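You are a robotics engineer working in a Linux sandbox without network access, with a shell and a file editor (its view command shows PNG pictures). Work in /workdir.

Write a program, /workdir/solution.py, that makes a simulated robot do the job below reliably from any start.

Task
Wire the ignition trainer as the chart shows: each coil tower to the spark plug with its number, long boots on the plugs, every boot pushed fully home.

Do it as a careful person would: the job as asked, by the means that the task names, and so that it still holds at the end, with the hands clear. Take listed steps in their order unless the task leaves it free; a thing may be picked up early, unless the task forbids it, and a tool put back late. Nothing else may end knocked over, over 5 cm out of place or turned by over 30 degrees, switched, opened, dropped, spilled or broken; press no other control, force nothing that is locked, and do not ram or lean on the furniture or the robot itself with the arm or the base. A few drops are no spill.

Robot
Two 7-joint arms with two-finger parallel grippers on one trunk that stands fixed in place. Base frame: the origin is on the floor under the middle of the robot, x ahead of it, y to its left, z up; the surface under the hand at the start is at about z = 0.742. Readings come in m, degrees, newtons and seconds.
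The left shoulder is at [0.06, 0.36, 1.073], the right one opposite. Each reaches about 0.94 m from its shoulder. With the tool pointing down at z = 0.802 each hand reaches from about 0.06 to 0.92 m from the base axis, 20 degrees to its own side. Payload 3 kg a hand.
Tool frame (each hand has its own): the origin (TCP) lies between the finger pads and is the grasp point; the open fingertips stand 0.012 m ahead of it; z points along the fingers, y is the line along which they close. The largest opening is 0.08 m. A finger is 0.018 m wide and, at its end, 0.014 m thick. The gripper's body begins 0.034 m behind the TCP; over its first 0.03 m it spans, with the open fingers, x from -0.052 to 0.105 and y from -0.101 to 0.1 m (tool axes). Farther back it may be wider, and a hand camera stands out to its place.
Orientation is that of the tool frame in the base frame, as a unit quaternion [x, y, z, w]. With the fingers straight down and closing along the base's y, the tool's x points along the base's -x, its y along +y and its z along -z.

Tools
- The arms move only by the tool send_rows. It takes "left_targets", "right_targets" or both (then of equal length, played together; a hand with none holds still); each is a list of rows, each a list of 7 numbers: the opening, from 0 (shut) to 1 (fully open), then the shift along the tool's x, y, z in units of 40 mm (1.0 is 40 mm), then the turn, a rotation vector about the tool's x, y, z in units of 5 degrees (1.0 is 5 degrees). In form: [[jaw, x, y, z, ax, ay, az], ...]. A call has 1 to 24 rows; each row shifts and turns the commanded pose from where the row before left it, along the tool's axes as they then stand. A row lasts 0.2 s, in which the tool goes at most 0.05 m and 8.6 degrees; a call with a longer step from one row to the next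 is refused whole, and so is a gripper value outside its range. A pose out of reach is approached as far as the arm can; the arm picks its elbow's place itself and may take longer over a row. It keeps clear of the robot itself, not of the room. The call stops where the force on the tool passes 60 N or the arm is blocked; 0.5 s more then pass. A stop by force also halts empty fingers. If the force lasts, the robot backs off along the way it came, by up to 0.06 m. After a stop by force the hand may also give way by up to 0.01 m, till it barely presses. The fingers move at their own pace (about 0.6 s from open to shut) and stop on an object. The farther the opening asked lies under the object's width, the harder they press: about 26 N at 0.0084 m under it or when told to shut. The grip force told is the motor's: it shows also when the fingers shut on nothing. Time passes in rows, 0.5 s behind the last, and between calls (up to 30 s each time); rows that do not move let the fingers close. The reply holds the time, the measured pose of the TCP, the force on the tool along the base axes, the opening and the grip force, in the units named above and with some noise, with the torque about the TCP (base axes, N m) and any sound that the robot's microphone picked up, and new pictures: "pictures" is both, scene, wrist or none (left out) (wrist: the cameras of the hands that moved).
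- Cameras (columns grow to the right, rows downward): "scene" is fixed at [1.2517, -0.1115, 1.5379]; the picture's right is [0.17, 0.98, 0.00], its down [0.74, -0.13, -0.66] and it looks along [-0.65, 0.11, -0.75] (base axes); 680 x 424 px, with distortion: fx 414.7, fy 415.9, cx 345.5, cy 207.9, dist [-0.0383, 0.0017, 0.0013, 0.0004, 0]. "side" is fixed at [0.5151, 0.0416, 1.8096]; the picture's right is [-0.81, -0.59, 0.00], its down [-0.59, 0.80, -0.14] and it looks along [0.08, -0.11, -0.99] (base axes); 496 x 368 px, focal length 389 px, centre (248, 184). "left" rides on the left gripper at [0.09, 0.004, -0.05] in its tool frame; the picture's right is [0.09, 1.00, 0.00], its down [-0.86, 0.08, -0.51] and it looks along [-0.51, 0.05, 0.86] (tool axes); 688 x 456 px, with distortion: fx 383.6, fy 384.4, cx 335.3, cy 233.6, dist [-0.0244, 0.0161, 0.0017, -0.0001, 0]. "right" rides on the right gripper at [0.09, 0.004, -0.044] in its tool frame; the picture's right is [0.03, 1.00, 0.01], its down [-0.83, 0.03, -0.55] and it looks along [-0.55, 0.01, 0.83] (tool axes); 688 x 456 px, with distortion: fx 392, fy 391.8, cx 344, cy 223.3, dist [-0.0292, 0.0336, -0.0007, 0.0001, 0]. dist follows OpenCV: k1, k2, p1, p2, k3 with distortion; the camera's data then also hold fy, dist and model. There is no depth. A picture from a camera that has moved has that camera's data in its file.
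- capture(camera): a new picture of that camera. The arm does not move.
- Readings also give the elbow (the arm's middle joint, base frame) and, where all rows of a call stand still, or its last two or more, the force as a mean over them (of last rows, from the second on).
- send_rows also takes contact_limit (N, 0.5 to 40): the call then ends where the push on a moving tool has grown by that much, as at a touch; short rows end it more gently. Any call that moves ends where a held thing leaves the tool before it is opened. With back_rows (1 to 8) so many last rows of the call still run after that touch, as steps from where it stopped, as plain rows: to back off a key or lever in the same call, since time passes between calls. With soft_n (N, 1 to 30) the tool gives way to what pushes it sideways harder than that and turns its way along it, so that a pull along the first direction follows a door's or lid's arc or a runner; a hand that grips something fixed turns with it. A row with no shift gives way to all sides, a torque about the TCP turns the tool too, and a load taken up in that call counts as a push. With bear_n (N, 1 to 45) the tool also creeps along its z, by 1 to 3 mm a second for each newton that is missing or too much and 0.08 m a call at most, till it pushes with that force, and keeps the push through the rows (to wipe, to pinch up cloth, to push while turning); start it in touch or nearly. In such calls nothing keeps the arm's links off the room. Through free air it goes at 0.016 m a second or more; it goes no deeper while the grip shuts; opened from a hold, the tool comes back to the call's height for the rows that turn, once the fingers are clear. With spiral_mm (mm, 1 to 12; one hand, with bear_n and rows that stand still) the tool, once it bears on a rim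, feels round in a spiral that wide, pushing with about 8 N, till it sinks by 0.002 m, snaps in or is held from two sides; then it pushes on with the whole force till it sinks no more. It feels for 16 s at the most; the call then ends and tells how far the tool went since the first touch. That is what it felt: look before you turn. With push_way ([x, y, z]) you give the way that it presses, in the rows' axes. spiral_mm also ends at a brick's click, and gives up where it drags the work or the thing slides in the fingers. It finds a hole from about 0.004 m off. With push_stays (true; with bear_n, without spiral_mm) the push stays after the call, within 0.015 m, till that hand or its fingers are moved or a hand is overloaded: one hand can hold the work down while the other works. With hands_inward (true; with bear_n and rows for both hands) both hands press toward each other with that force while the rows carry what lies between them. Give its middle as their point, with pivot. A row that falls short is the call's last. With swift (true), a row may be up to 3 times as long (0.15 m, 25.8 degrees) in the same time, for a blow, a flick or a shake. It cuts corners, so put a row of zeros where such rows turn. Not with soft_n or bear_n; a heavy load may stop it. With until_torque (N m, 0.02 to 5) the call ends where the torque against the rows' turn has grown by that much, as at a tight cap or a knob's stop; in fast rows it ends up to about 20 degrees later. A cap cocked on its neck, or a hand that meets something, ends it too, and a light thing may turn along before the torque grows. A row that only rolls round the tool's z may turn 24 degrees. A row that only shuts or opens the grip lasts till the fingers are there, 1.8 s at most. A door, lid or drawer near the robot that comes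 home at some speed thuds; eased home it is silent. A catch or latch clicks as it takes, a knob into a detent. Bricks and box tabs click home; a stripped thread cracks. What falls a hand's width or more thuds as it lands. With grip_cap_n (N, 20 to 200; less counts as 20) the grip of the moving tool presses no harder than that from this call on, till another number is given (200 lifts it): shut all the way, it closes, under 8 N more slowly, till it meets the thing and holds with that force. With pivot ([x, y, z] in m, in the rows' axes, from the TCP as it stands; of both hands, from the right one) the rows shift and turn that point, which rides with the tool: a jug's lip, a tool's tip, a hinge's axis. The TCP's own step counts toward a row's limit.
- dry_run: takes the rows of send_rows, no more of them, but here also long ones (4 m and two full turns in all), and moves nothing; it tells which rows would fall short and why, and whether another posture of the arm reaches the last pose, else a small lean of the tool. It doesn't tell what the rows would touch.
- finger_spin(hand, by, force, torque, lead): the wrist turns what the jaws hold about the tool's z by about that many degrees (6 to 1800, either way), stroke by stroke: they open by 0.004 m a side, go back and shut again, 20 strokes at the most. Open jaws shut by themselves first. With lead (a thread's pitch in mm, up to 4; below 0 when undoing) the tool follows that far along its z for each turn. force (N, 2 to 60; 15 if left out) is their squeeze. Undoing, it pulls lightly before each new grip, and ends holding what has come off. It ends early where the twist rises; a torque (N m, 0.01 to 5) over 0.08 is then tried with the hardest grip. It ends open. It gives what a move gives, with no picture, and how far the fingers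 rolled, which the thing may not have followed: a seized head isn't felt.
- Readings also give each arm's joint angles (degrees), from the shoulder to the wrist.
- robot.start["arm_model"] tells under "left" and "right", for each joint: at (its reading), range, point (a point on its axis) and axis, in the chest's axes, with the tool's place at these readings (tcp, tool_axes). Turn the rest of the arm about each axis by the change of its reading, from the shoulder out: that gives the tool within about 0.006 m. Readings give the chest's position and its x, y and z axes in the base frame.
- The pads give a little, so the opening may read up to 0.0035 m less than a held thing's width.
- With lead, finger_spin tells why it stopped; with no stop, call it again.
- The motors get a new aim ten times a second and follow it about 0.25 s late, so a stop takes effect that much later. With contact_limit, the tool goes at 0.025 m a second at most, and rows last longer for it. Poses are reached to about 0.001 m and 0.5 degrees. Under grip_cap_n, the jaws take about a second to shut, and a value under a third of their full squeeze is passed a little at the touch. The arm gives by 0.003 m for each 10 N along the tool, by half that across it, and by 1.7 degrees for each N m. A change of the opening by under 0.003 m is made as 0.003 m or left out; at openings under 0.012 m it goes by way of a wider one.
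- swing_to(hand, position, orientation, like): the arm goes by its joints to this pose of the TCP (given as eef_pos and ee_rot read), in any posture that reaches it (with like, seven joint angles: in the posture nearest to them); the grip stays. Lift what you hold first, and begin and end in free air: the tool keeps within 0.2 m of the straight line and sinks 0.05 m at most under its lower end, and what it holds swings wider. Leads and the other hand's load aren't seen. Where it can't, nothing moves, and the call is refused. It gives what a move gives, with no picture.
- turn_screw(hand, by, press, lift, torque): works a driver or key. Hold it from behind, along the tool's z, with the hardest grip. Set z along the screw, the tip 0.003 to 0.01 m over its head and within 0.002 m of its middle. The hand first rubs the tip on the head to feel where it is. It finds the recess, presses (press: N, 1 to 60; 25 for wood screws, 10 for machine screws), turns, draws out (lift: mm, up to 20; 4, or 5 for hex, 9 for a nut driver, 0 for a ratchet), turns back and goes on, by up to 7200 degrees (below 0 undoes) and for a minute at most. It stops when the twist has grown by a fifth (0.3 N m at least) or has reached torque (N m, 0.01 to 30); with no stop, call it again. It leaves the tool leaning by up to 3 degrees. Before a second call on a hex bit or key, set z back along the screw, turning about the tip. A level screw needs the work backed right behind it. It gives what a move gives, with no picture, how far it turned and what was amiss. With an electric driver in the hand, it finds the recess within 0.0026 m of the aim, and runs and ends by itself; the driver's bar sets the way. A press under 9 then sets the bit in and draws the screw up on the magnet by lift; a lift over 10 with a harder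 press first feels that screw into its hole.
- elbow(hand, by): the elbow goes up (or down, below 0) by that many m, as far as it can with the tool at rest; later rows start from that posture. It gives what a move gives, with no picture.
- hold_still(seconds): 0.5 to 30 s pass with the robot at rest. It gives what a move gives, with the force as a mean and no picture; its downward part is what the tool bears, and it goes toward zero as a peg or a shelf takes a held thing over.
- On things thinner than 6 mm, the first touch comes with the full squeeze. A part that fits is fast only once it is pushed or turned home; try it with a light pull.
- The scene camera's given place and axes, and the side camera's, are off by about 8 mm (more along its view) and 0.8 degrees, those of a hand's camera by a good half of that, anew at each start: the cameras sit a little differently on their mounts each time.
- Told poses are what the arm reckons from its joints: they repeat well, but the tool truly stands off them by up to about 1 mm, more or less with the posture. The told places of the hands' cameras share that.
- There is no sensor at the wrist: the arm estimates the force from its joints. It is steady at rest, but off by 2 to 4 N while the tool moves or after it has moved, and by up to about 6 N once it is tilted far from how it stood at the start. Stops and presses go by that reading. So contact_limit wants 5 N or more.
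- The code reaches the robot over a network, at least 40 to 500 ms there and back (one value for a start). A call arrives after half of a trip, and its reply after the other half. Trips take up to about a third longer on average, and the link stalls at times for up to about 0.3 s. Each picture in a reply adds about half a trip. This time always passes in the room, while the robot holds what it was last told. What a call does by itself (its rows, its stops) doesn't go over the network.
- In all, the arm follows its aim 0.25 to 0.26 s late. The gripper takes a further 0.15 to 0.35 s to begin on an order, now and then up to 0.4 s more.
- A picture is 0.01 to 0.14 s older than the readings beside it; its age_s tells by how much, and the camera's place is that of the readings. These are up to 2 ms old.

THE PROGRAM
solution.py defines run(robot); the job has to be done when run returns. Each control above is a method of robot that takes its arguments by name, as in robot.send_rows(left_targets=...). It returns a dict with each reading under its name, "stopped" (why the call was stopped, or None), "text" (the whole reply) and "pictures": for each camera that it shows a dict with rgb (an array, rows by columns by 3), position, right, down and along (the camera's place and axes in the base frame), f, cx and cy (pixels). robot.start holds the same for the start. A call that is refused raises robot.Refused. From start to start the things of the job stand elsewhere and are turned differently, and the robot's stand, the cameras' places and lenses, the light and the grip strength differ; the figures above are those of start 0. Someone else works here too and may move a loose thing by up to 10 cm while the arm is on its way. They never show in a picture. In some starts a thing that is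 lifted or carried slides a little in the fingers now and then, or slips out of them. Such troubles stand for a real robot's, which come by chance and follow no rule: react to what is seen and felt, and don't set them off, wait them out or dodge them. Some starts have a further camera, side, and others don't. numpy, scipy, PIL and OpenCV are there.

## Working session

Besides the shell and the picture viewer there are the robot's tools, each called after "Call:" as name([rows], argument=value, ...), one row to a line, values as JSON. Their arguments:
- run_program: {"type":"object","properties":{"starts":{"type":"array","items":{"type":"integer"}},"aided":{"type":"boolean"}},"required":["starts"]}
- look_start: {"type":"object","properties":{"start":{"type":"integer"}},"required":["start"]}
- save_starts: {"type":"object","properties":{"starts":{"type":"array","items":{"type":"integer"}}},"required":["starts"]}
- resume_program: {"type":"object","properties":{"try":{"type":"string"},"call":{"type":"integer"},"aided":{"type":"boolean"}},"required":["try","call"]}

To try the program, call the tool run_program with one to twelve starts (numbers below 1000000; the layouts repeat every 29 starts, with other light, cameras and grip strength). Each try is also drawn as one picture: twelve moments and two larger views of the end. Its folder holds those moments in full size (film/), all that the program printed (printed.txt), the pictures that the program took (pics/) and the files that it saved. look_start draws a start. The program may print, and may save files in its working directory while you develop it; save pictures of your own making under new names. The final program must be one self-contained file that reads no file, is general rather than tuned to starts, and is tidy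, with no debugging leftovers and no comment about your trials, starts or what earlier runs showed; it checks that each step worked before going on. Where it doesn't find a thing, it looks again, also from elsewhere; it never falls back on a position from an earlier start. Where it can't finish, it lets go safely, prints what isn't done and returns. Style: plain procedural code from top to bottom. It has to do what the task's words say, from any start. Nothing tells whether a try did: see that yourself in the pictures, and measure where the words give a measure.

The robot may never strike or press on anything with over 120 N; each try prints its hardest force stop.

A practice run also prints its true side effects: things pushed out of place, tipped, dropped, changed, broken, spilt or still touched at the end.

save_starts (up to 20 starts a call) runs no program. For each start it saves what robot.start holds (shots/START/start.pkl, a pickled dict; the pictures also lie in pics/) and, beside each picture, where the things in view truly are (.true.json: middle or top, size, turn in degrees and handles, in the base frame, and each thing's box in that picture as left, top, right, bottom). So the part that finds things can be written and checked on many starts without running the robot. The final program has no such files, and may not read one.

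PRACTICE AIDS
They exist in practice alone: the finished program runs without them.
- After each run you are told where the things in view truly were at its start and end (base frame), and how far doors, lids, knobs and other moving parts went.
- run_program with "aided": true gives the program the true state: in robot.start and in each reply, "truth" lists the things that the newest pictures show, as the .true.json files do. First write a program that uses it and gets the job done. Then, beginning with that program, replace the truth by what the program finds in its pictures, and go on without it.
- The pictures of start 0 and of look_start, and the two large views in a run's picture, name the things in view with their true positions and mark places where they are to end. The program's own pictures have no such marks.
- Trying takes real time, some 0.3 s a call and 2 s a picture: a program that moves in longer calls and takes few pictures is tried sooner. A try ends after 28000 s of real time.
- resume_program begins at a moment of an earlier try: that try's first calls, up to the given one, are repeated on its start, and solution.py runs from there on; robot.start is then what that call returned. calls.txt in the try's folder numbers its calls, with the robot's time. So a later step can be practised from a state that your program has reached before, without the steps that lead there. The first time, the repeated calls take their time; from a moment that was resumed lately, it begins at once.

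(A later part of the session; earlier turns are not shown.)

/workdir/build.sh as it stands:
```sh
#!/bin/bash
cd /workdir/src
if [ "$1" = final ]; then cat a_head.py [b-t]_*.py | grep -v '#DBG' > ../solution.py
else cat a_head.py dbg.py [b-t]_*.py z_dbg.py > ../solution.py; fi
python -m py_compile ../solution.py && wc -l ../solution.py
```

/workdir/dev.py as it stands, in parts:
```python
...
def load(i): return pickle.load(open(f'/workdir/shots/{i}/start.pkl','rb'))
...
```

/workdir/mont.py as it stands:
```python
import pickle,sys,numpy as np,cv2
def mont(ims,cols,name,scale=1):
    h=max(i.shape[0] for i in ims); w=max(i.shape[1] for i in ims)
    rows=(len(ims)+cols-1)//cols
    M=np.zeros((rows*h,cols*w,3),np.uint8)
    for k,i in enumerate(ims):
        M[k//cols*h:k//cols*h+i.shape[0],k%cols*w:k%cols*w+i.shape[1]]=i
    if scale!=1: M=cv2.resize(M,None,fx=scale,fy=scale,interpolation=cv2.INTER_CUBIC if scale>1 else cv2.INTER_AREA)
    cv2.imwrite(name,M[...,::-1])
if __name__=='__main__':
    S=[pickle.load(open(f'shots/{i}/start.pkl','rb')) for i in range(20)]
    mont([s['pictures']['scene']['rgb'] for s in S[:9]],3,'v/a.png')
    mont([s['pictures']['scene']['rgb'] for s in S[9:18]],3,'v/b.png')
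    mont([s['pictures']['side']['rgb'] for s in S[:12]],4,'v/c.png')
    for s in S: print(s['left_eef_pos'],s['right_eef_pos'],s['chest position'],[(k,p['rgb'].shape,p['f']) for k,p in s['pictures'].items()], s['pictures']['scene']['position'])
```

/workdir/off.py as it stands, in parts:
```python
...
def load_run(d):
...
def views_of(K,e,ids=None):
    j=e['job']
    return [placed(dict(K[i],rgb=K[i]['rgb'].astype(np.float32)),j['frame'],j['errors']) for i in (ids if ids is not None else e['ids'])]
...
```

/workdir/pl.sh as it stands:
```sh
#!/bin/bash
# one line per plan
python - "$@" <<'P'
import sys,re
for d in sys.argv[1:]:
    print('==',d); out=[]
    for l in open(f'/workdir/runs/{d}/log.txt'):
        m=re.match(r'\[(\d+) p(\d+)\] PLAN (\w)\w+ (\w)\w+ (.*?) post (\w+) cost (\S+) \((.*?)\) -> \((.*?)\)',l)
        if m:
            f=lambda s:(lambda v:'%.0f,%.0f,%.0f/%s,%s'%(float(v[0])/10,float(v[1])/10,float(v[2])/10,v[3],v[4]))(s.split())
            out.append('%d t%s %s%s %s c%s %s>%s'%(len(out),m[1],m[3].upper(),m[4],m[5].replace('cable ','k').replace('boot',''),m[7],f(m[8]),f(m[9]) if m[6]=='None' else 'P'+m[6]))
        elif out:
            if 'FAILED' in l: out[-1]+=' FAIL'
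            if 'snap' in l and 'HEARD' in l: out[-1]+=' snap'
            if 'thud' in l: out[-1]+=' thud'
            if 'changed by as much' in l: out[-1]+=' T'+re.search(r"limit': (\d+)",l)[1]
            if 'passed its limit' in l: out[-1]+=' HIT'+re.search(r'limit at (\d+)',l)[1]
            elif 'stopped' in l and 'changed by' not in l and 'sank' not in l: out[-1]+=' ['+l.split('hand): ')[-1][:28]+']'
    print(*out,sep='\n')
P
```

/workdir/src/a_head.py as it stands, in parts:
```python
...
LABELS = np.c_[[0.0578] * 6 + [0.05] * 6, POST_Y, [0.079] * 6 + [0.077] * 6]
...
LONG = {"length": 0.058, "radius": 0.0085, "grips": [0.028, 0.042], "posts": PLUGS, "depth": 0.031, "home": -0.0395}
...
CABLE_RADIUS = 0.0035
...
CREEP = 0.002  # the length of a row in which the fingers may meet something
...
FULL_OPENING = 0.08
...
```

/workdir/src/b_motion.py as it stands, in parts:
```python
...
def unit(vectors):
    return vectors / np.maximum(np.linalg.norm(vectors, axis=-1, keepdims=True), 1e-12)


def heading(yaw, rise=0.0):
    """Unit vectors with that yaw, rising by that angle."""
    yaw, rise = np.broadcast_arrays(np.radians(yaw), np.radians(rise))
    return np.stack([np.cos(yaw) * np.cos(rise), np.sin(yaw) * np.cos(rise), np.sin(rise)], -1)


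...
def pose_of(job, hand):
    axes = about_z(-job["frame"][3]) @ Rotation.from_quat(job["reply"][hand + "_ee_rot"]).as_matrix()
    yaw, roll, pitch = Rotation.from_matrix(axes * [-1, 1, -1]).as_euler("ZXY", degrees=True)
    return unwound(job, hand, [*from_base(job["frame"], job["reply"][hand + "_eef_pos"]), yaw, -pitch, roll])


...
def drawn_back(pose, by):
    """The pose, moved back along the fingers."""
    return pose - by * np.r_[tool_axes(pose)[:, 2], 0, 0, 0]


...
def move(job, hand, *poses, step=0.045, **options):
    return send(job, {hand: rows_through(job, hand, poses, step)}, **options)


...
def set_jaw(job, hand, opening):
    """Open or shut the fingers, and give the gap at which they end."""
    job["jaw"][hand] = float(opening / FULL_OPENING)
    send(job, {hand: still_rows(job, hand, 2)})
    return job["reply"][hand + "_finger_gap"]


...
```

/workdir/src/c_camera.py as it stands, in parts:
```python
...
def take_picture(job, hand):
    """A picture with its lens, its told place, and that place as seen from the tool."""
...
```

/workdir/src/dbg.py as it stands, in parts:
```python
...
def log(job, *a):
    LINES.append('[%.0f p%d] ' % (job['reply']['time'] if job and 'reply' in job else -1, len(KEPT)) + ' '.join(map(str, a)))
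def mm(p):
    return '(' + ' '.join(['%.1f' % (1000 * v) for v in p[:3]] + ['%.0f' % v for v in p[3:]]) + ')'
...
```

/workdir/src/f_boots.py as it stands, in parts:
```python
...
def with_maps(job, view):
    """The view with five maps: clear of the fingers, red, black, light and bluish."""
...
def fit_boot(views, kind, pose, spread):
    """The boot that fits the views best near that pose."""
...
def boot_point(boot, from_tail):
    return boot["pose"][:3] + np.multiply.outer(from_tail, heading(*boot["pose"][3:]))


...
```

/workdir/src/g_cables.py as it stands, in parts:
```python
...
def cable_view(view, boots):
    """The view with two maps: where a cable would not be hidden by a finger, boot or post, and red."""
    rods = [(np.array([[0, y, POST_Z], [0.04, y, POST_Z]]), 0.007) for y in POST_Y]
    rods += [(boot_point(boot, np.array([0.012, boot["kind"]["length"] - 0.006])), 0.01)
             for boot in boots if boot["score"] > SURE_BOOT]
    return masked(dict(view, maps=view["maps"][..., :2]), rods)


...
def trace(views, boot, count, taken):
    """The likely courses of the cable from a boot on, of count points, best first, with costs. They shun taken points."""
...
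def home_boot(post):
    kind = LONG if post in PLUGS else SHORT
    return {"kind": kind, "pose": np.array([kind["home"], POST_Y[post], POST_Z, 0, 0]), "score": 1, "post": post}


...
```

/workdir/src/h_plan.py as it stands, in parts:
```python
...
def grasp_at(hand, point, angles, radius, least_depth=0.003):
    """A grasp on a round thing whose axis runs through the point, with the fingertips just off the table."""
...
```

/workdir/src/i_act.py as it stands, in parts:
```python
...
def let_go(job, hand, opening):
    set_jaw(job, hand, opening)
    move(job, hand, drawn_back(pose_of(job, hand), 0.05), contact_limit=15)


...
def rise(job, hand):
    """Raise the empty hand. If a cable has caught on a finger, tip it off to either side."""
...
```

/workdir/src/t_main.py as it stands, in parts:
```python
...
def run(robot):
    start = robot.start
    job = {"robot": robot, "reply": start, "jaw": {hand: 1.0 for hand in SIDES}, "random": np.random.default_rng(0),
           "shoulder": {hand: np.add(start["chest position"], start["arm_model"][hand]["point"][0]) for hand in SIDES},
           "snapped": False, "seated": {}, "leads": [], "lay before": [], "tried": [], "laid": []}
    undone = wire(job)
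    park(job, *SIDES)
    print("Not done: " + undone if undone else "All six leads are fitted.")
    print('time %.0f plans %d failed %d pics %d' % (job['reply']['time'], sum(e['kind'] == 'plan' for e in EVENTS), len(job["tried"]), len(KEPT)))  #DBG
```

View /workdir/v/a.png

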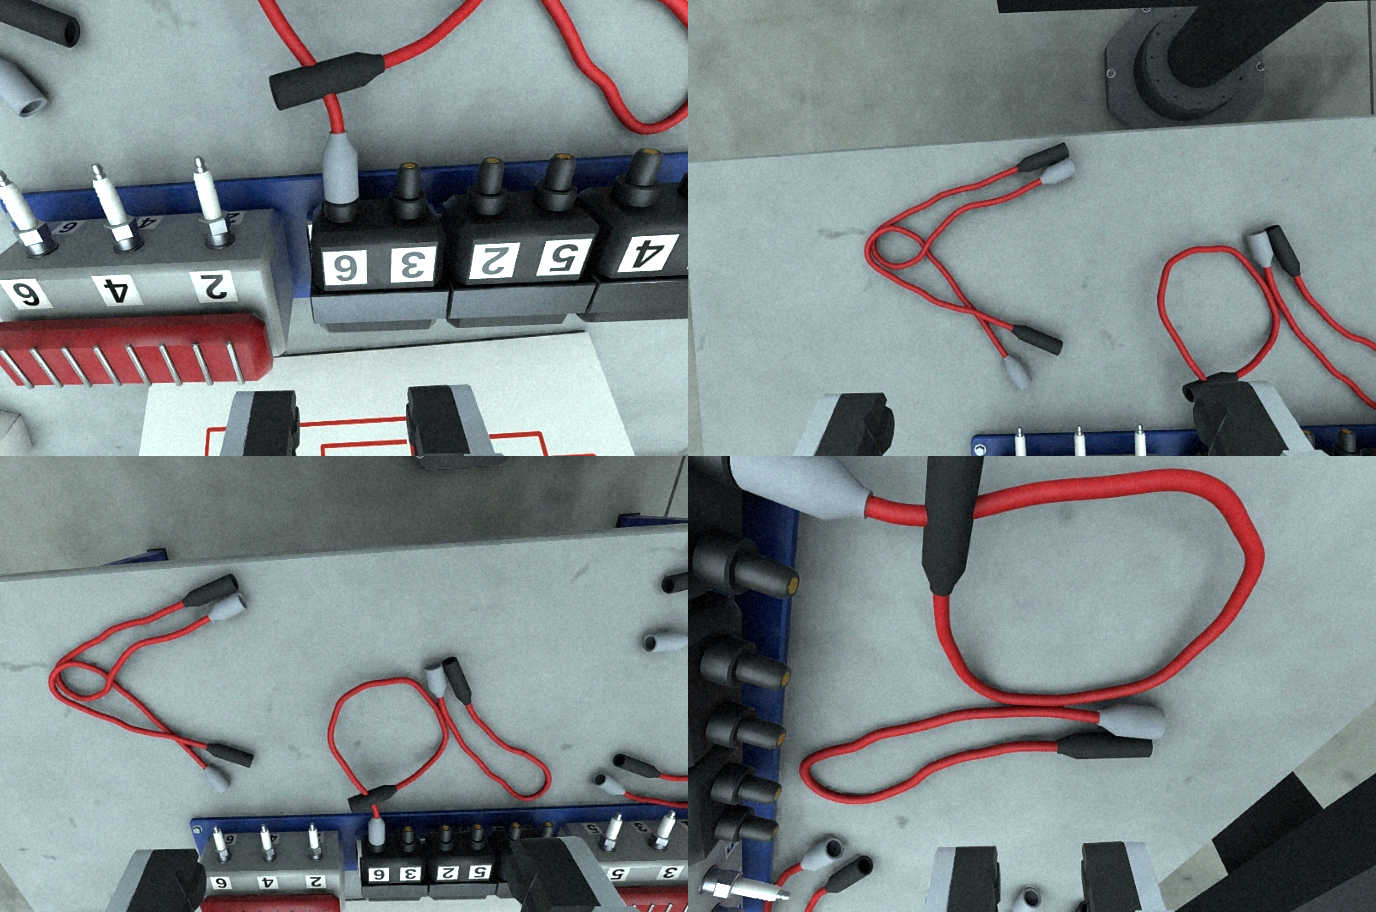

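```bash
cd /workdir && cat mkjob.py exp.sh off.py; tail -8 runs/026_start8/calls.txt | cut -c1-200; cat > y15.py <<'E'
from off import *
K,E=load_run('026_start8'); e=E[-1]; j=e['job']
vs=[with_maps(j,v) for v in views_of(K,e,[17,23])]
b=fit_boot(vs,LONG,np.array([-0.05,-0.075,0.047,-80,0]),[0.006,0.006,0.008,15,10])
b=fit_boot(vs,LONG,b['pose'],[0.002,0.002,0.003,5,5])
print(mm(b['pose']),b['score'])
v=with_maps(j,views_of(K,e,[24])[0])
vs2=[cable_view(x,[b,home_boot(11)]) for x in vs+[v]]
p,c=trace(vs2,b,20,LABELS)
print(p[0].round(4),c[0])
E
python y15.py
```

```text
"""mkjob.py run event_time : prints code that restores the job dict"""
from off import *
K,E=load_run(sys.argv[1]); j=[e for e in E if e['time']<=float(sys.argv[2])][-1]['job']
np.set_printoptions(precision=9,threshold=10**6)
keep={k:j[k] for k in ('frame','errors','mount','focal','shoulder','partner','seated')}
print('from numpy import array\nJOB='+repr(keep))
#!/bin/bash
cd /workdir; ./build.sh; (echo -n "KEYS="; cat keys.txt; cat $1) >> solution.py; python -m py_compile solution.py; date
"""offline helpers"""
import pickle,glob,os,sys,time
import numpy as np
from mont import mont
def build(*names):
    g={}
    for n in names:
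        exec(compile(open(f'/workdir/src/{n}.py').read(),f'/workdir/src/{n}.py','exec'),g)
    return g
ALL=['a_head','dbg']+sorted(os.path.basename(f)[:-3] for f in glob.glob('/workdir/src/[b-s]_*.py'))
G=build(*ALL)
globals().update({k:v for k,v in G.items() if not k.startswith('__')})
def load_run(d):
    K,E=pickle.load(open(f'/workdir/runs/{d}/kept.pkl','rb'))
    for k in K:
        if k['rgb'].ndim<3: k['rgb']=cv2.imdecode(k['rgb'],1)
    def fix(b): b['kind']=LONG if b['kind']['length']>.05 else SHORT
    for e in E:
        for l in e.get('leads',[]):
            for b in l['boots']: fix(b)
    return K,E
def views_of(K,e,ids=None):
    j=e['job']
    return [placed(dict(K[i],rgb=K[i]['rgb'].astype(np.float32)),j['frame'],j['errors']) for i in (ids if ids is not None else e['ids'])]
RUNS=['007_start17','007_start0']+[f'008_start{i}' for i in (1,2,4,5,6,7,8,19)]
import cv2
COL=[(255,255,0),(0,255,0),(0,255,255),(255,0,255),(60,60,255),(255,255,255),(255,128,0),(0,0,0)]
def draw(v,leads,boots=()):
    im=np.clip(v['rgb']*150/np.median(v['rgb']),0,255).astype(np.uint8).copy()
    for l,c in zip(leads,COL):
        cv2.polylines(im,[(project(v,l['cable'])*8).astype(np.int32)],False,c,1,cv2.LINE_AA,3)
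        for b in l['boots']:
            cv2.polylines(im,[(project(v,boot_point(b,np.array([0,b['kind']['length']])))*8).astype(np.int32)],False,c,2,cv2.LINE_AA,3)
    for b in boots:
        cv2.polylines(im,[(project(v,boot_point(b,np.array([0,b['kind']['length']])))*8).astype(np.int32)],False,(0,0,0),1,cv2.LINE_AA,3)
    return im
def desc(leads):
    return ' '.join('%.0f/%.0f/%.0f/z%.0f'%(l['gain'],l['margin'],1000*np.linalg.norm(np.diff(l['cable'],axis=0),axis=1).sum(),1000*l['cable'][:,2].max()) for l in leads)
57 141.7 s capture
58 143.4 s send_rows
59 143.5 s capture
60 143.7 s capture
61 153.9 s send_rows
62 157.9 s send_rows
63 158.0 s capture
64 162.5 s send_rows
(-51.5 -77.8 36.5 -80 17) 0.8063893756931597
[[-0.0515 -0.0778  0.0365]
 [-0.0527 -0.0712  0.0344]
 [-0.0541 -0.0648  0.032 ]
 [-0.056  -0.0587  0.0291]
 [-0.0582 -0.0527  0.0263]
 [-0.0614 -0.047   0.0236]
 [-0.0647 -0.0416  0.0207]
 [-0.0683 -0.0364  0.0178]
 [-0.0723 -0.031   0.0157]
 [-0.0779 -0.0268  0.0151]
 [-0.0838 -0.0233  0.0139]
 [-0.0899 -0.02    0.013 ]
 [-0.0965 -0.0179  0.012 ]
 [-0.1033 -0.0165  0.0111]
 [-0.1103 -0.0159  0.0107]
 [-0.1172 -0.0152  0.0102]
 [-0.1241 -0.0156  0.0091]
 [-0.1308 -0.0164  0.0071]
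 [-0.1374 -0.0176  0.0054]
 [-0.1442 -0.0191  0.0042]] 2.200118182556894
```

```bash
cd /workdir && python mkjob.py 026_start8 1000 > exp5.py && cat >> exp5.py <<'E'

def wire(job):
    job.update(JOB)
    hand = "right"
    job["jaw"][hand] = 0.022 / FULL_OPENING
    plan = grasp_at(hand, [-0.0555, -0.0605, 0.0298], [104, 0, 0], CABLE_RADIUS)
    move(job, hand, drawn_back(plan["pose"], 0.07))
    take_picture(job, hand)
    move(job, hand, plan["pose"], step=CREEP, contact_limit=8)
    log(job, 'gap', set_jaw(job, hand, 0))
    move(job, hand, pose_of(job, hand) + [0.005, 0.01, 0.02, 0, 0, 0], step=CREEP, contact_limit=8)
    take_picture(job, hand)
    for k in range(30):
        move(job, hand, pose_of(job, hand) + [0.0005, 0.003, 0, 0, 0, 0], step=0.0015)
        f = np.array(job["reply"][hand + "_force"])
        log(job, k, mm(pose_of(job, hand)), f.round(), job["reply"][hand + "_finger_gap"], job["reply"].get("heard"))
        if k % 5 == 4:
            take_picture(job, hand)
        if np.linalg.norm(f) > 35:
            break
    take_picture(job, hand)
    move(job, hand, pose_of(job, hand) - [0, 0.015, 0, 0, 0, 0], step=0.004)
    let_go(job, hand, plan["opening"])
    rise(job, hand)
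    take_picture(job, hand)
    return "experiment"
E
sed -i 's/"shoulder": {hand: np.add(start\["chest position"\], start\["arm_model"\]/&/' src/t_main.py; ./exp.sh exp5.py; grep -n "arm_model" exp*.py | head
```

```text
1348 ../solution.py
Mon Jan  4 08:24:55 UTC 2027
```

Call:
resume_program(try="026_start8", call=63)

```text
start 8: the program ran to its end; ended at 216 s after 42 calls; force stops 0; side effects: none; picture: runs/027_start8/film.png
truly, at the start (base frame, m): ignition lead middle [0.382, 0.156, 0.751]; long boot middle [0.362, 0.034, 0.755], turned -134.0 degrees; short boot middle [0.426, 0.027, 0.757], turned 175.0 degrees; ignition lead middle [0.352, -0.273, 0.753]; long boot middle [0.382, -0.209, 0.756], turned -83.0 degrees; short boot middle [0.378, -0.163, 0.762], turned 18.0 degrees; ignition lead middle [0.427, -0.547, 0.755]; long boot middle [0.367, -0.44, 0.756], turned 21.0 degrees; short boot middle [0.384, -0.424, 0.758], turned 15.0 degrees; ignition lead middle [0.63, 0.162, 0.755]; long boot middle [0.591, 0.054, 0.755], turned 157.0 degrees; short boot middle [0.617, 0.028, 0.758], turned -175.0 degrees; ignition lead middle [0.577, -0.14, 0.751]; long boot middle [0.469, -0.199, 0.755], turned 164.0 degrees; short boot middle [0.522, -0.268, 0.757], turned 73.0 degrees; ignition lead middle [0.51, -0.556, 0.756]
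truly, at the end (base frame, m): ignition lead middle [0.382, 0.156, 0.751]; long boot middle [0.362, 0.034, 0.755], turned -134.0 degrees; short boot middle [0.426, 0.027, 0.757], turned 175.0 degrees; ignition lead middle [0.533, -0.201, 0.779]; long boot middle [0.598, -0.24, 0.79], turned -131.0 degrees; short boot middle [0.646, -0.267, 0.799], turned -89.0 degrees; ignition lead middle [0.427, -0.547, 0.755]; long boot middle [0.367, -0.44, 0.756], turned 21.0 degrees; short boot middle [0.384, -0.424, 0.758], turned 15.0 degrees; ignition lead middle [0.63, 0.162, 0.755]; long boot middle [0.591, 0.054, 0.755], turned 157.0 degrees; short boot middle [0.617, 0.028, 0.758], turned -175.0 degrees; ignition lead middle [0.572, -0.093, 0.751]; long boot middle [0.465, -0.135, 0.756], turned 14.0 degrees; short boot middle [0.457, -0.162, 0.757], turned -22.0 degrees; ignition lead middle [0.51, -0.556, 0.756]
Not done: experiment
time 216 plans 0 failed 0 pics 9
```

```bash
cd /workdir && cut -c1-170 runs/027_start8/log.txt; cat > y16.py <<'E'
from off import *
K,E=load_run(sys.argv[1]); mont([k['rgb'] for k in K][:9],3,'v/a.png',0.6)
E
python y16.py 027_start8
```

```text
[165 p1]     right (-55.2 -61.4 55.3 104 0 0) F [ 0. -0.  1.] gap 0.0217 {'contact_limit': 8}  
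[167 p1]     right (-54.5 -60.7 42.0 104 -0 -1) F [ 1. -0.  2.] gap 0.0217 {'contact_limit': 8} stopped in row 10 (right hand): the force on the tool changed by as much a
[169 p1] gap 0.0053
[172 p1]     right (-51.0 -51.5 62.0 104 0 0) F [-1. -3. -1.] gap 0.0053 {'contact_limit': 8}  
[173 p2] 0 (-49.8 -49.4 61.3 104 -0 0) [ 0. -4. -2.] 0.0053 None
[174 p2] 1 (-48.6 -47.0 61.5 104 -0 0) [ 0. -6. -1.] 0.0053 None
[176 p2] 2 (-48.3 -45.0 61.6 104 -0 0) [ 0. -8. -1.] 0.0053 None
[177 p2] 3 (-47.9 -43.1 61.2 104 -0 0) [ 1. -8. -1.] 0.0053 None
[178 p2] 4 (-47.8 -40.5 61.2 104 -0 0) [ 0. -8. -1.] 0.0053 None
[179 p3] 5 (-47.0 -38.0 61.5 104 -0 0) [ -0. -10.  -2.] 0.0053 None
[180 p3] 6 (-46.8 -34.1 60.8 104 -0 0) [-1. -8.  0.] 0.0053 None
[182 p3] 7 (-47.1 -30.9 61.2 104 -0 0) [-0. -7. -1.] 0.0053 None
[183 p3] 8 (-46.1 -28.1 61.4 104 -0 0) [-1. -7. -1.] 0.0053 None
[184 p3] 9 (-45.5 -25.3 61.5 104 -0 0) [-1. -9. -0.] 0.0053 None
[186 p4] 10 (-44.6 -23.4 61.2 104 -0 0) [-0. -9.  0.] 0.0053 None
[187 p4] 11 (-44.4 -21.5 61.0 104 -0 0) [  1. -12.  -0.] 0.0053 None
[188 p4] 12 (-43.5 -19.8 61.5 104 -0 0) [  1. -14.  -1.] 0.0053 None
[189 p4] 13 (-42.7 -18.0 60.8 104 -0 0) [  1. -17.  -1.] 0.0053 None
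[190 p4] 14 (-41.8 -15.9 61.1 104 -0 0) [  1. -18.   0.] 0.0053 None
[192 p5] 15 (-41.4 -13.9 61.3 104 -1 0) [  2. -20.  -1.] 0.0053 None
[193 p5] 16 (-40.9 -12.4 60.4 103 -1 0) [  2. -22.   0.] 0.0053 None
[194 p5] 17 (-39.9 -10.6 61.0 103 -1 0) [  2. -26.   1.] 0.0053 None
[195 p5] 18 (-39.5 -9.0 60.5 103 -1 0) [  3. -28.   1.] 0.0053 None
[197 p5] 19 (-39.0 -7.5 60.7 103 -1 0) [  4. -31.   0.] 0.0053 None
[198 p6] 20 (-38.5 -5.5 60.5 103 -1 1) [  3. -32.   0.] 0.0053 None
[199 p6] 21 (-37.5 -3.6 60.2 103 -1 1) [  2. -33.   1.] 0.0053 None
[200 p6] 22 (-36.9 -1.9 60.3 103 -1 1) [  2. -36.   1.] 0.0053 None
[207 p7]     right (-38.7 1.1 111.4 104 -0 -0) F [ 0. -1.  1.] gap 0.0222 {'contact_limit': 15}  
[212 p7]     right (-38.9 1.5 199.7 104 -0 -0) F [ 1. -0.  1.] gap 0.0222 {'contact_limit': 15}  
[212 p8] snag? 737 15
```

View /workdir/v/a.png

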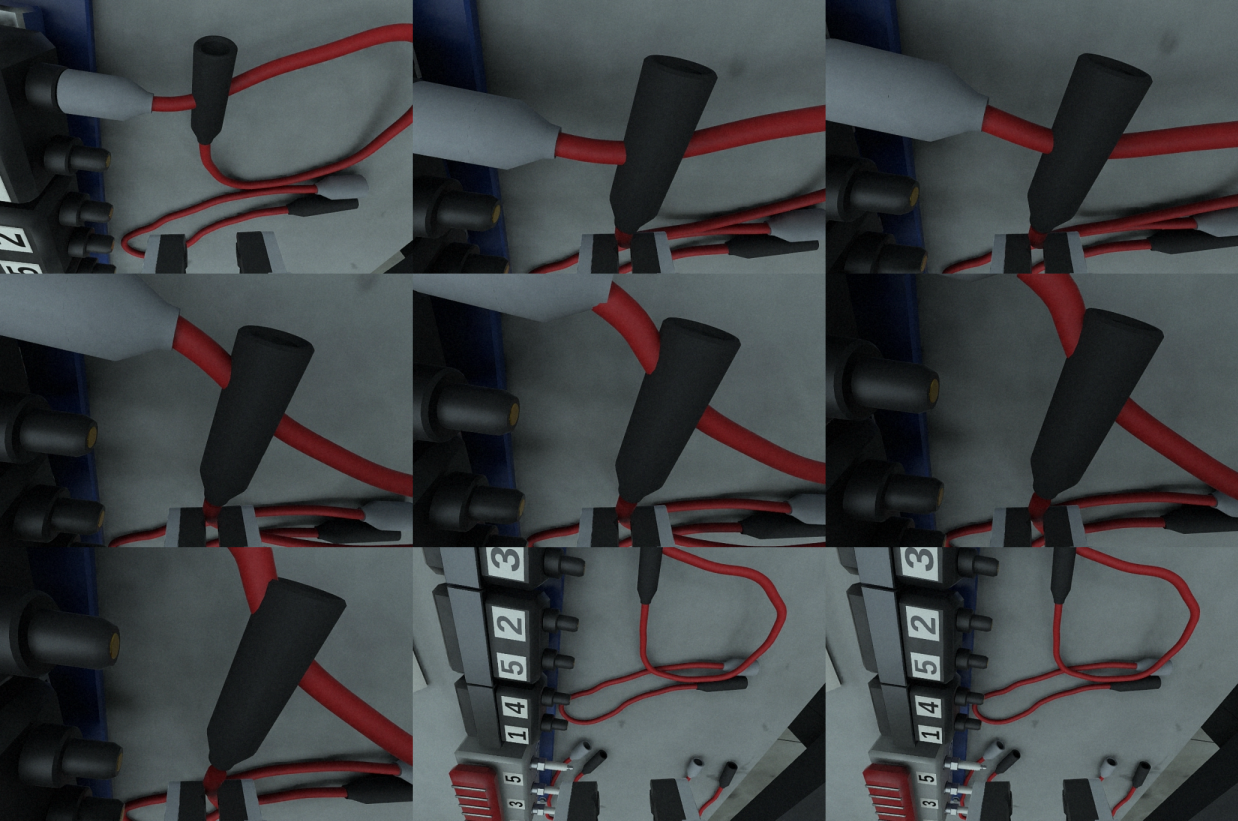

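```bash
cd /workdir && grep -n -E "(199|200|201|202)\.[0-9] s" runs/027_start8/calls.txt; python mkjob.py 026_start8 1000 > exp6.py && cat >> exp6.py <<'E'

def wire(job):
    job.update(JOB)
    hand = "right"
    job["jaw"][hand] = 0.0
    for k in range(24):
        move(job, hand, pose_of(job, hand) + [0.0, 0.003, 0, 0, 0, 0], step=0.0015)
        f = np.array(job["reply"][hand + "_force"])
        log(job, k, mm(pose_of(job, hand)), f.round(), job["reply"][hand + "_finger_gap"], job["reply"].get("heard"))
        if k % 4 == 3:
            take_picture(job, hand)
        if np.linalg.norm(f) > 48:
            break
    take_picture(job, hand)
    move(job, hand, pose_of(job, hand) - [0, 0.025, 0, 0, 0, 0], step=0.004)
    take_picture(job, hand)
    let_go(job, hand, 0.022)
    rise(job, hand)
    move(job, hand, np.array([-0.03, -0.08, 0.2, 0, 0, 0]))
    take_picture(job, hand)
    return "experiment"
E
./exp.sh exp6.py
```

```text
96:96 199.1 s send_rows
97:97 200.3 s send_rows
98:98 200.4 s capture
99:99 201.9 s send_rows
1348 ../solution.py
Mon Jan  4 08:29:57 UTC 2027
```

Call:
resume_program(try="027_start8", call=97)

```text
start 8: the program ran to its end; ended at 247 s after 40 calls; force stops 0; side effects: none; picture: runs/028_start8/film.png
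truly, at the start (base frame, m): ignition lead middle [0.382, 0.156, 0.751]; long boot middle [0.362, 0.034, 0.755], turned -134.0 degrees; short boot middle [0.426, 0.027, 0.757], turned 175.0 degrees; ignition lead middle [0.352, -0.273, 0.753]; long boot middle [0.382, -0.209, 0.756], turned -83.0 degrees; short boot middle [0.378, -0.163, 0.762], turned 18.0 degrees; ignition lead middle [0.427, -0.547, 0.755]; long boot middle [0.367, -0.44, 0.756], turned 21.0 degrees; short boot middle [0.384, -0.424, 0.758], turned 15.0 degrees; ignition lead middle [0.63, 0.162, 0.755]; long boot middle [0.591, 0.054, 0.755], turned 157.0 degrees; short boot middle [0.617, 0.028, 0.758], turned -175.0 degrees; ignition lead middle [0.577, -0.14, 0.751]; long boot middle [0.469, -0.199, 0.755], turned 164.0 degrees; short boot middle [0.522, -0.268, 0.757], turned 73.0 degrees; ignition lead middle [0.51, -0.556, 0.756]
truly, at the end (base frame, m): ignition lead middle [0.382, 0.156, 0.751]; long boot middle [0.362, 0.034, 0.755], turned -134.0 degrees; short boot middle [0.426, 0.027, 0.757], turned 175.0 degrees; ignition lead middle [0.531, -0.205, 0.784]; long boot middle [0.645, -0.176, 0.811], turned -65.0 degrees; short boot middle [0.646, -0.267, 0.799], turned -88.0 degrees; ignition lead middle [0.427, -0.547, 0.755]; long boot middle [0.367, -0.44, 0.756], turned 21.0 degrees; short boot middle [0.384, -0.424, 0.758], turned 15.0 degrees; ignition lead middle [0.63, 0.162, 0.755]; long boot middle [0.591, 0.054, 0.755], turned 157.0 degrees; short boot middle [0.617, 0.028, 0.758], turned -175.0 degrees; ignition lead middle [0.569, -0.097, 0.751]; long boot middle [0.463, -0.139, 0.756], turned 10.0 degrees; short boot middle [0.456, -0.171, 0.757], turned -61.0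 degrees; ignition lead middle [0.51, -0.556, 0.756]
Not done: experiment
time 246 plans 0 failed 0 pics 10
```

```bash
cd /workdir && cut -c1-170 runs/028_start8/log.txt; python y16.py 028_start8
```

```text
[201 p0] 0 (-36.4 0.0 60.3 103 -1 1) [  2. -38.   0.] 0.0053 None
[202 p0] 1 (-36.6 1.5 60.5 103 -1 0) [  3. -41.   0.] 0.0053 None
[203 p0] 2 (-38.8 25.5 61.6 104 -0 0) [ 1. -0.  2.] 0.0053 None
[204 p0] 3 (-38.9 27.7 61.7 104 -0 0) [ 0. -1.  2.] 0.0053 None
[206 p1] 4 (-39.3 31.8 61.4 104 -0 0) [ 0. -1.  2.] 0.0053 None
[207 p1] 5 (-38.9 34.0 61.8 104 -0 0) [ 1. -1.  1.] 0.0053 None
[208 p1] 6 (-39.9 37.3 61.8 104 -0 0) [ 0. -1.  1.] 0.0053 None
[209 p1] 7 (-39.6 40.1 61.8 104 -0 0) [ 1. -1.  1.] 0.0053 None
[211 p2] 8 (-39.5 43.7 61.8 104 -0 0) [ 0. -1.  1.] 0.0053 None
[212 p2] 9 (-40.1 46.6 61.7 104 -0 0) [ 1. -2.  1.] 0.0053 None
[213 p2] 10 (-40.0 49.5 61.6 104 -0 0) [ 0. -2.  1.] 0.0053 None
[214 p2] 11 (-40.0 52.3 61.2 104 -0 0) [-0. -2.  1.] 0.0053 None
[216 p3] 12 (-40.9 55.6 61.6 104 -0 0) [ 0. -1.  0.] 0.0053 None
[217 p3] 13 (-40.5 58.5 61.6 104 -0 0) [ 1. -0.  1.] 0.0053 None
[218 p3] 14 (-40.5 61.7 61.4 104 -0 0) [0. 0. 1.] 0.0053 None
[219 p3] 15 (-40.5 65.2 61.5 104 -0 0) [ 0. -2.  1.] 0.0053 None
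[221 p4] 16 (-41.0 68.0 61.0 104 -0 0) [ 1. -2.  0.] 0.0053 None
[222 p4] 17 (-41.1 71.1 60.9 104 -0 0) [-0. -1.  1.] 0.0053 None
[223 p4] 18 (-41.0 74.3 61.2 104 -0 0) [ 0. -2.  1.] 0.0053 None
[224 p4] 19 (-41.6 76.8 61.8 104 -0 0) [ 1. -1.  1.] 0.0053 None
[226 p5] 20 (-41.6 79.9 61.7 104 -0 0) [0. 0. 0.] 0.0053 None
[227 p5] 21 (-41.4 83.4 61.7 104 -0 0) [-0. -0.  0.] 0.0053 None
[228 p5] 22 (-41.9 85.6 61.6 104 -0 0) [ 0. -1.  0.] 0.0053 None
[229 p5] 23 (-41.4 88.7 61.5 104 -0 0) [-1. -1.  1.] 0.0053 None
[236 p8]     right (-41.7 64.0 112.2 104 -0 0) F [ 1.  1. -0.] gap 0.0222 {'contact_limit': 15}  
[240 p8]     right (-42.0 64.5 199.7 104 -0 0) F [ 1. -0.  1.] gap 0.0222 {'contact_limit': 15}  
[240 p9] snag? 1221 18
```

View /workdir/v/a.png

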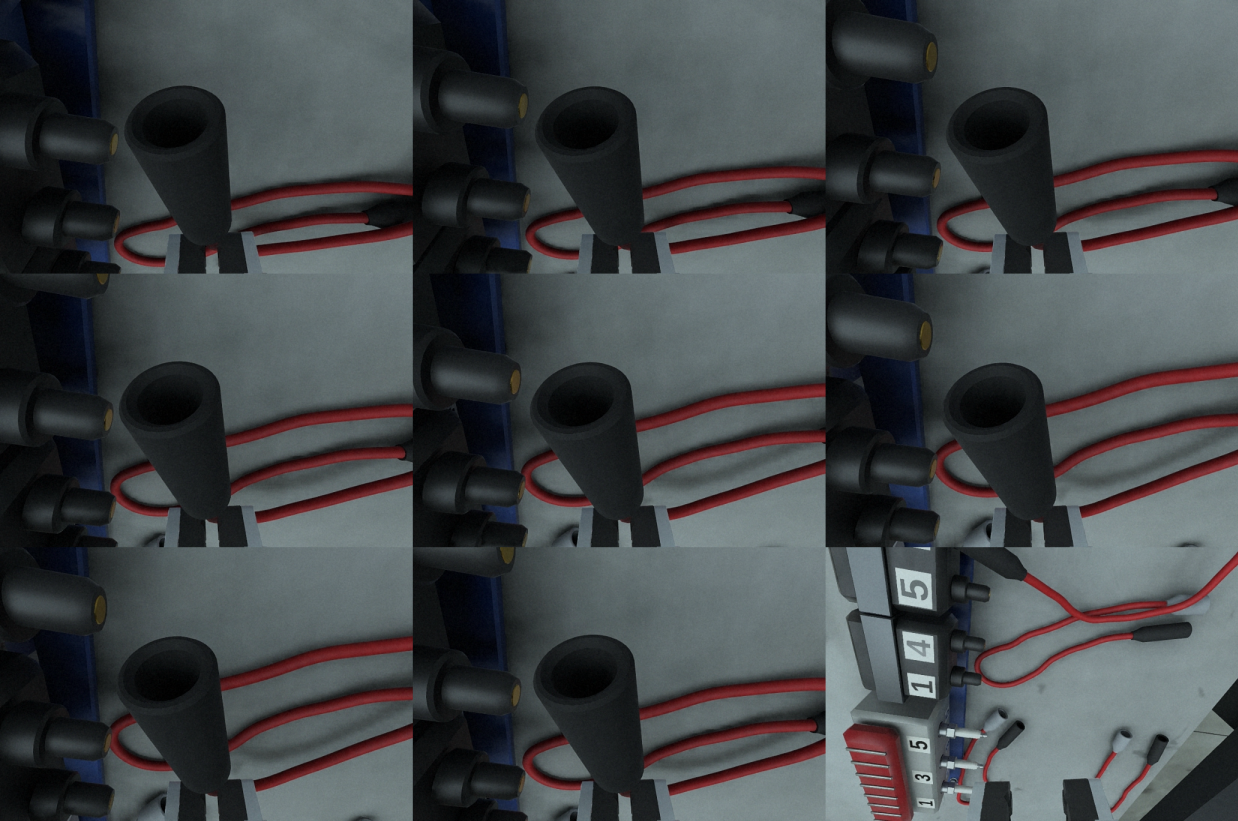

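```bash
cd /workdir && cat > y17.py <<'E'
from off import *
import collections
rows=[]
for d in sorted(os.listdir('runs')):
    if int(d[:3])<13 or not os.path.exists(f'runs/{d}/kept.pkl'): continue
    K,E=pickle.load(open(f'runs/{d}/kept.pkl','rb'))
    out=[]
    for n,e in enumerate([e for e in E if e['kind']=='survey']):
        for l in e['leads']:
            if len(l['cable'])!=62: continue
            b=l['boots'][0]
            if b['post'] is not None or b['score']==0: continue
            pts=boot_point(b,np.linspace(0.02,0.052,9))
            dist,idx=cKDTree(l['cable'][31:]).query(pts); k=dist.argmin()
            way=unit(np.gradient(l['cable'],axis=0))[31+idx[k]]
            ang=np.degrees(np.arccos(abs(way@heading(*b['pose'][3:]))))
            rows.append((d,dist[k],ang))
            if dist[k]<0.0105: out.append('s%d:%.1f/%.0f°/i%d%s'%(n,1000*dist[k],ang,31+idx[k],'T' if l['boots'][1]['post'] else ''))
    if out: print(d,*out[:14])
print(len(rows))
E
python y17.py; ./pl.sh 019_start8 | head -32
```

```text
018_start8 s0:6.2/71°/i57 s1:6.1/71°/i57 s2:6.8/71°/i57
019_start8 s0:3.0/68°/i57 s1:3.1/68°/i57 s2:3.1/69°/i57 s3:2.9/67°/i57 s4:3.0/69°/i57 s5:3.3/69°/i57 s6:3.3/68°/i57 s7:2.7/67°/i57 s8:2.1/56°/i58 s9:7.5/67°/i57 s10:5.4/70°/i58 s12:3.6/64°/i57 s13:3.3/64°/i57 s14:3.4/64°/i57
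024_start8 s0:8.6/71°/i57 s1:3.2/86°/i58
025_start8 s0:3.3/71°/i57
026_start8 s0:5.8/70°/i57
1362
== 019_start8
0 t79 Rl  c-7.5 -17,-2,2/389,-24>P3 snap
1 t164 Rs  c-30.4 -14,-1,2/58,2>P9 snap
2 t227 Ll k128 c-4.4 -3,37,1/-62,0>-8,59,6/227,0
3 t292 Ll  c-2.6 -15,45,1/242,-0>P1 snap
4 t374 Rs  c-29.6 -18,7,1/300,6>P10 snap
5 t445 Ll  c-0.8 -27,21,1/280,0>P0 snap
6 t524 Ls  c-30.3 -10,50,2/50,4>P6 snap
7 t606 Rs  c3.3 -5,-30,2/31,16>-10,17,1/310,16 T12
8 t702 Ls k312 c4.1 -26,23,1/-28,0>-19,52,6/26,0
9 t784 Ll  c0.4 -5,47,1/2,1>P2 snap
10 t882 Ls  c-27.7 -14,39,2/71,12>P8 snap
11 t968 Rs  c7.8 -25,-14,2/273,4>-10,-43,1/310,4 T12
12 t1052 Rs  c7.3 -12,-42,2/332,-1>-13,-38,1/430,-1
13 t1120 Rl  c-0.6 -29,-41,1/113,-0>P4 snap
14 t1198 Rs  c-30.3 -16,-46,1/278,4>P7 snap
15 t1274 Rs  c5.0 -27,2,2/89,9>-10,-35,1/410,9
16 t1341 Rs  c5.1 -10,-35,2/44,2>-10,-41,1/410,2
17 t1417 Rs  c7.5 -10,-41,2/47,2>-5,-44,1/410,2
18 t1480 Rs  c9.3 -5,-44,2/44,6>-6,-48,1/390,6
19 t1545 Rs  c11.8 -6,-49,2/24,8>-5,-38,1/430,8 [the held thing left the tool] FAIL
20 t1582 Rl k28 c14.6 -15,-46,1/318,0>-25,-45,6/440,0
21 t1650 Rl  c18.3 -24,-39,2/70,0>P5 T8 FAIL
22 t1684 Rl k57 c19.0 -26,-47,1/-91,0>-25,-39,6/260,0
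23 t1746 Rs  c18.8 -25,-28,1/128,0>-29,-58,1/610,0
```

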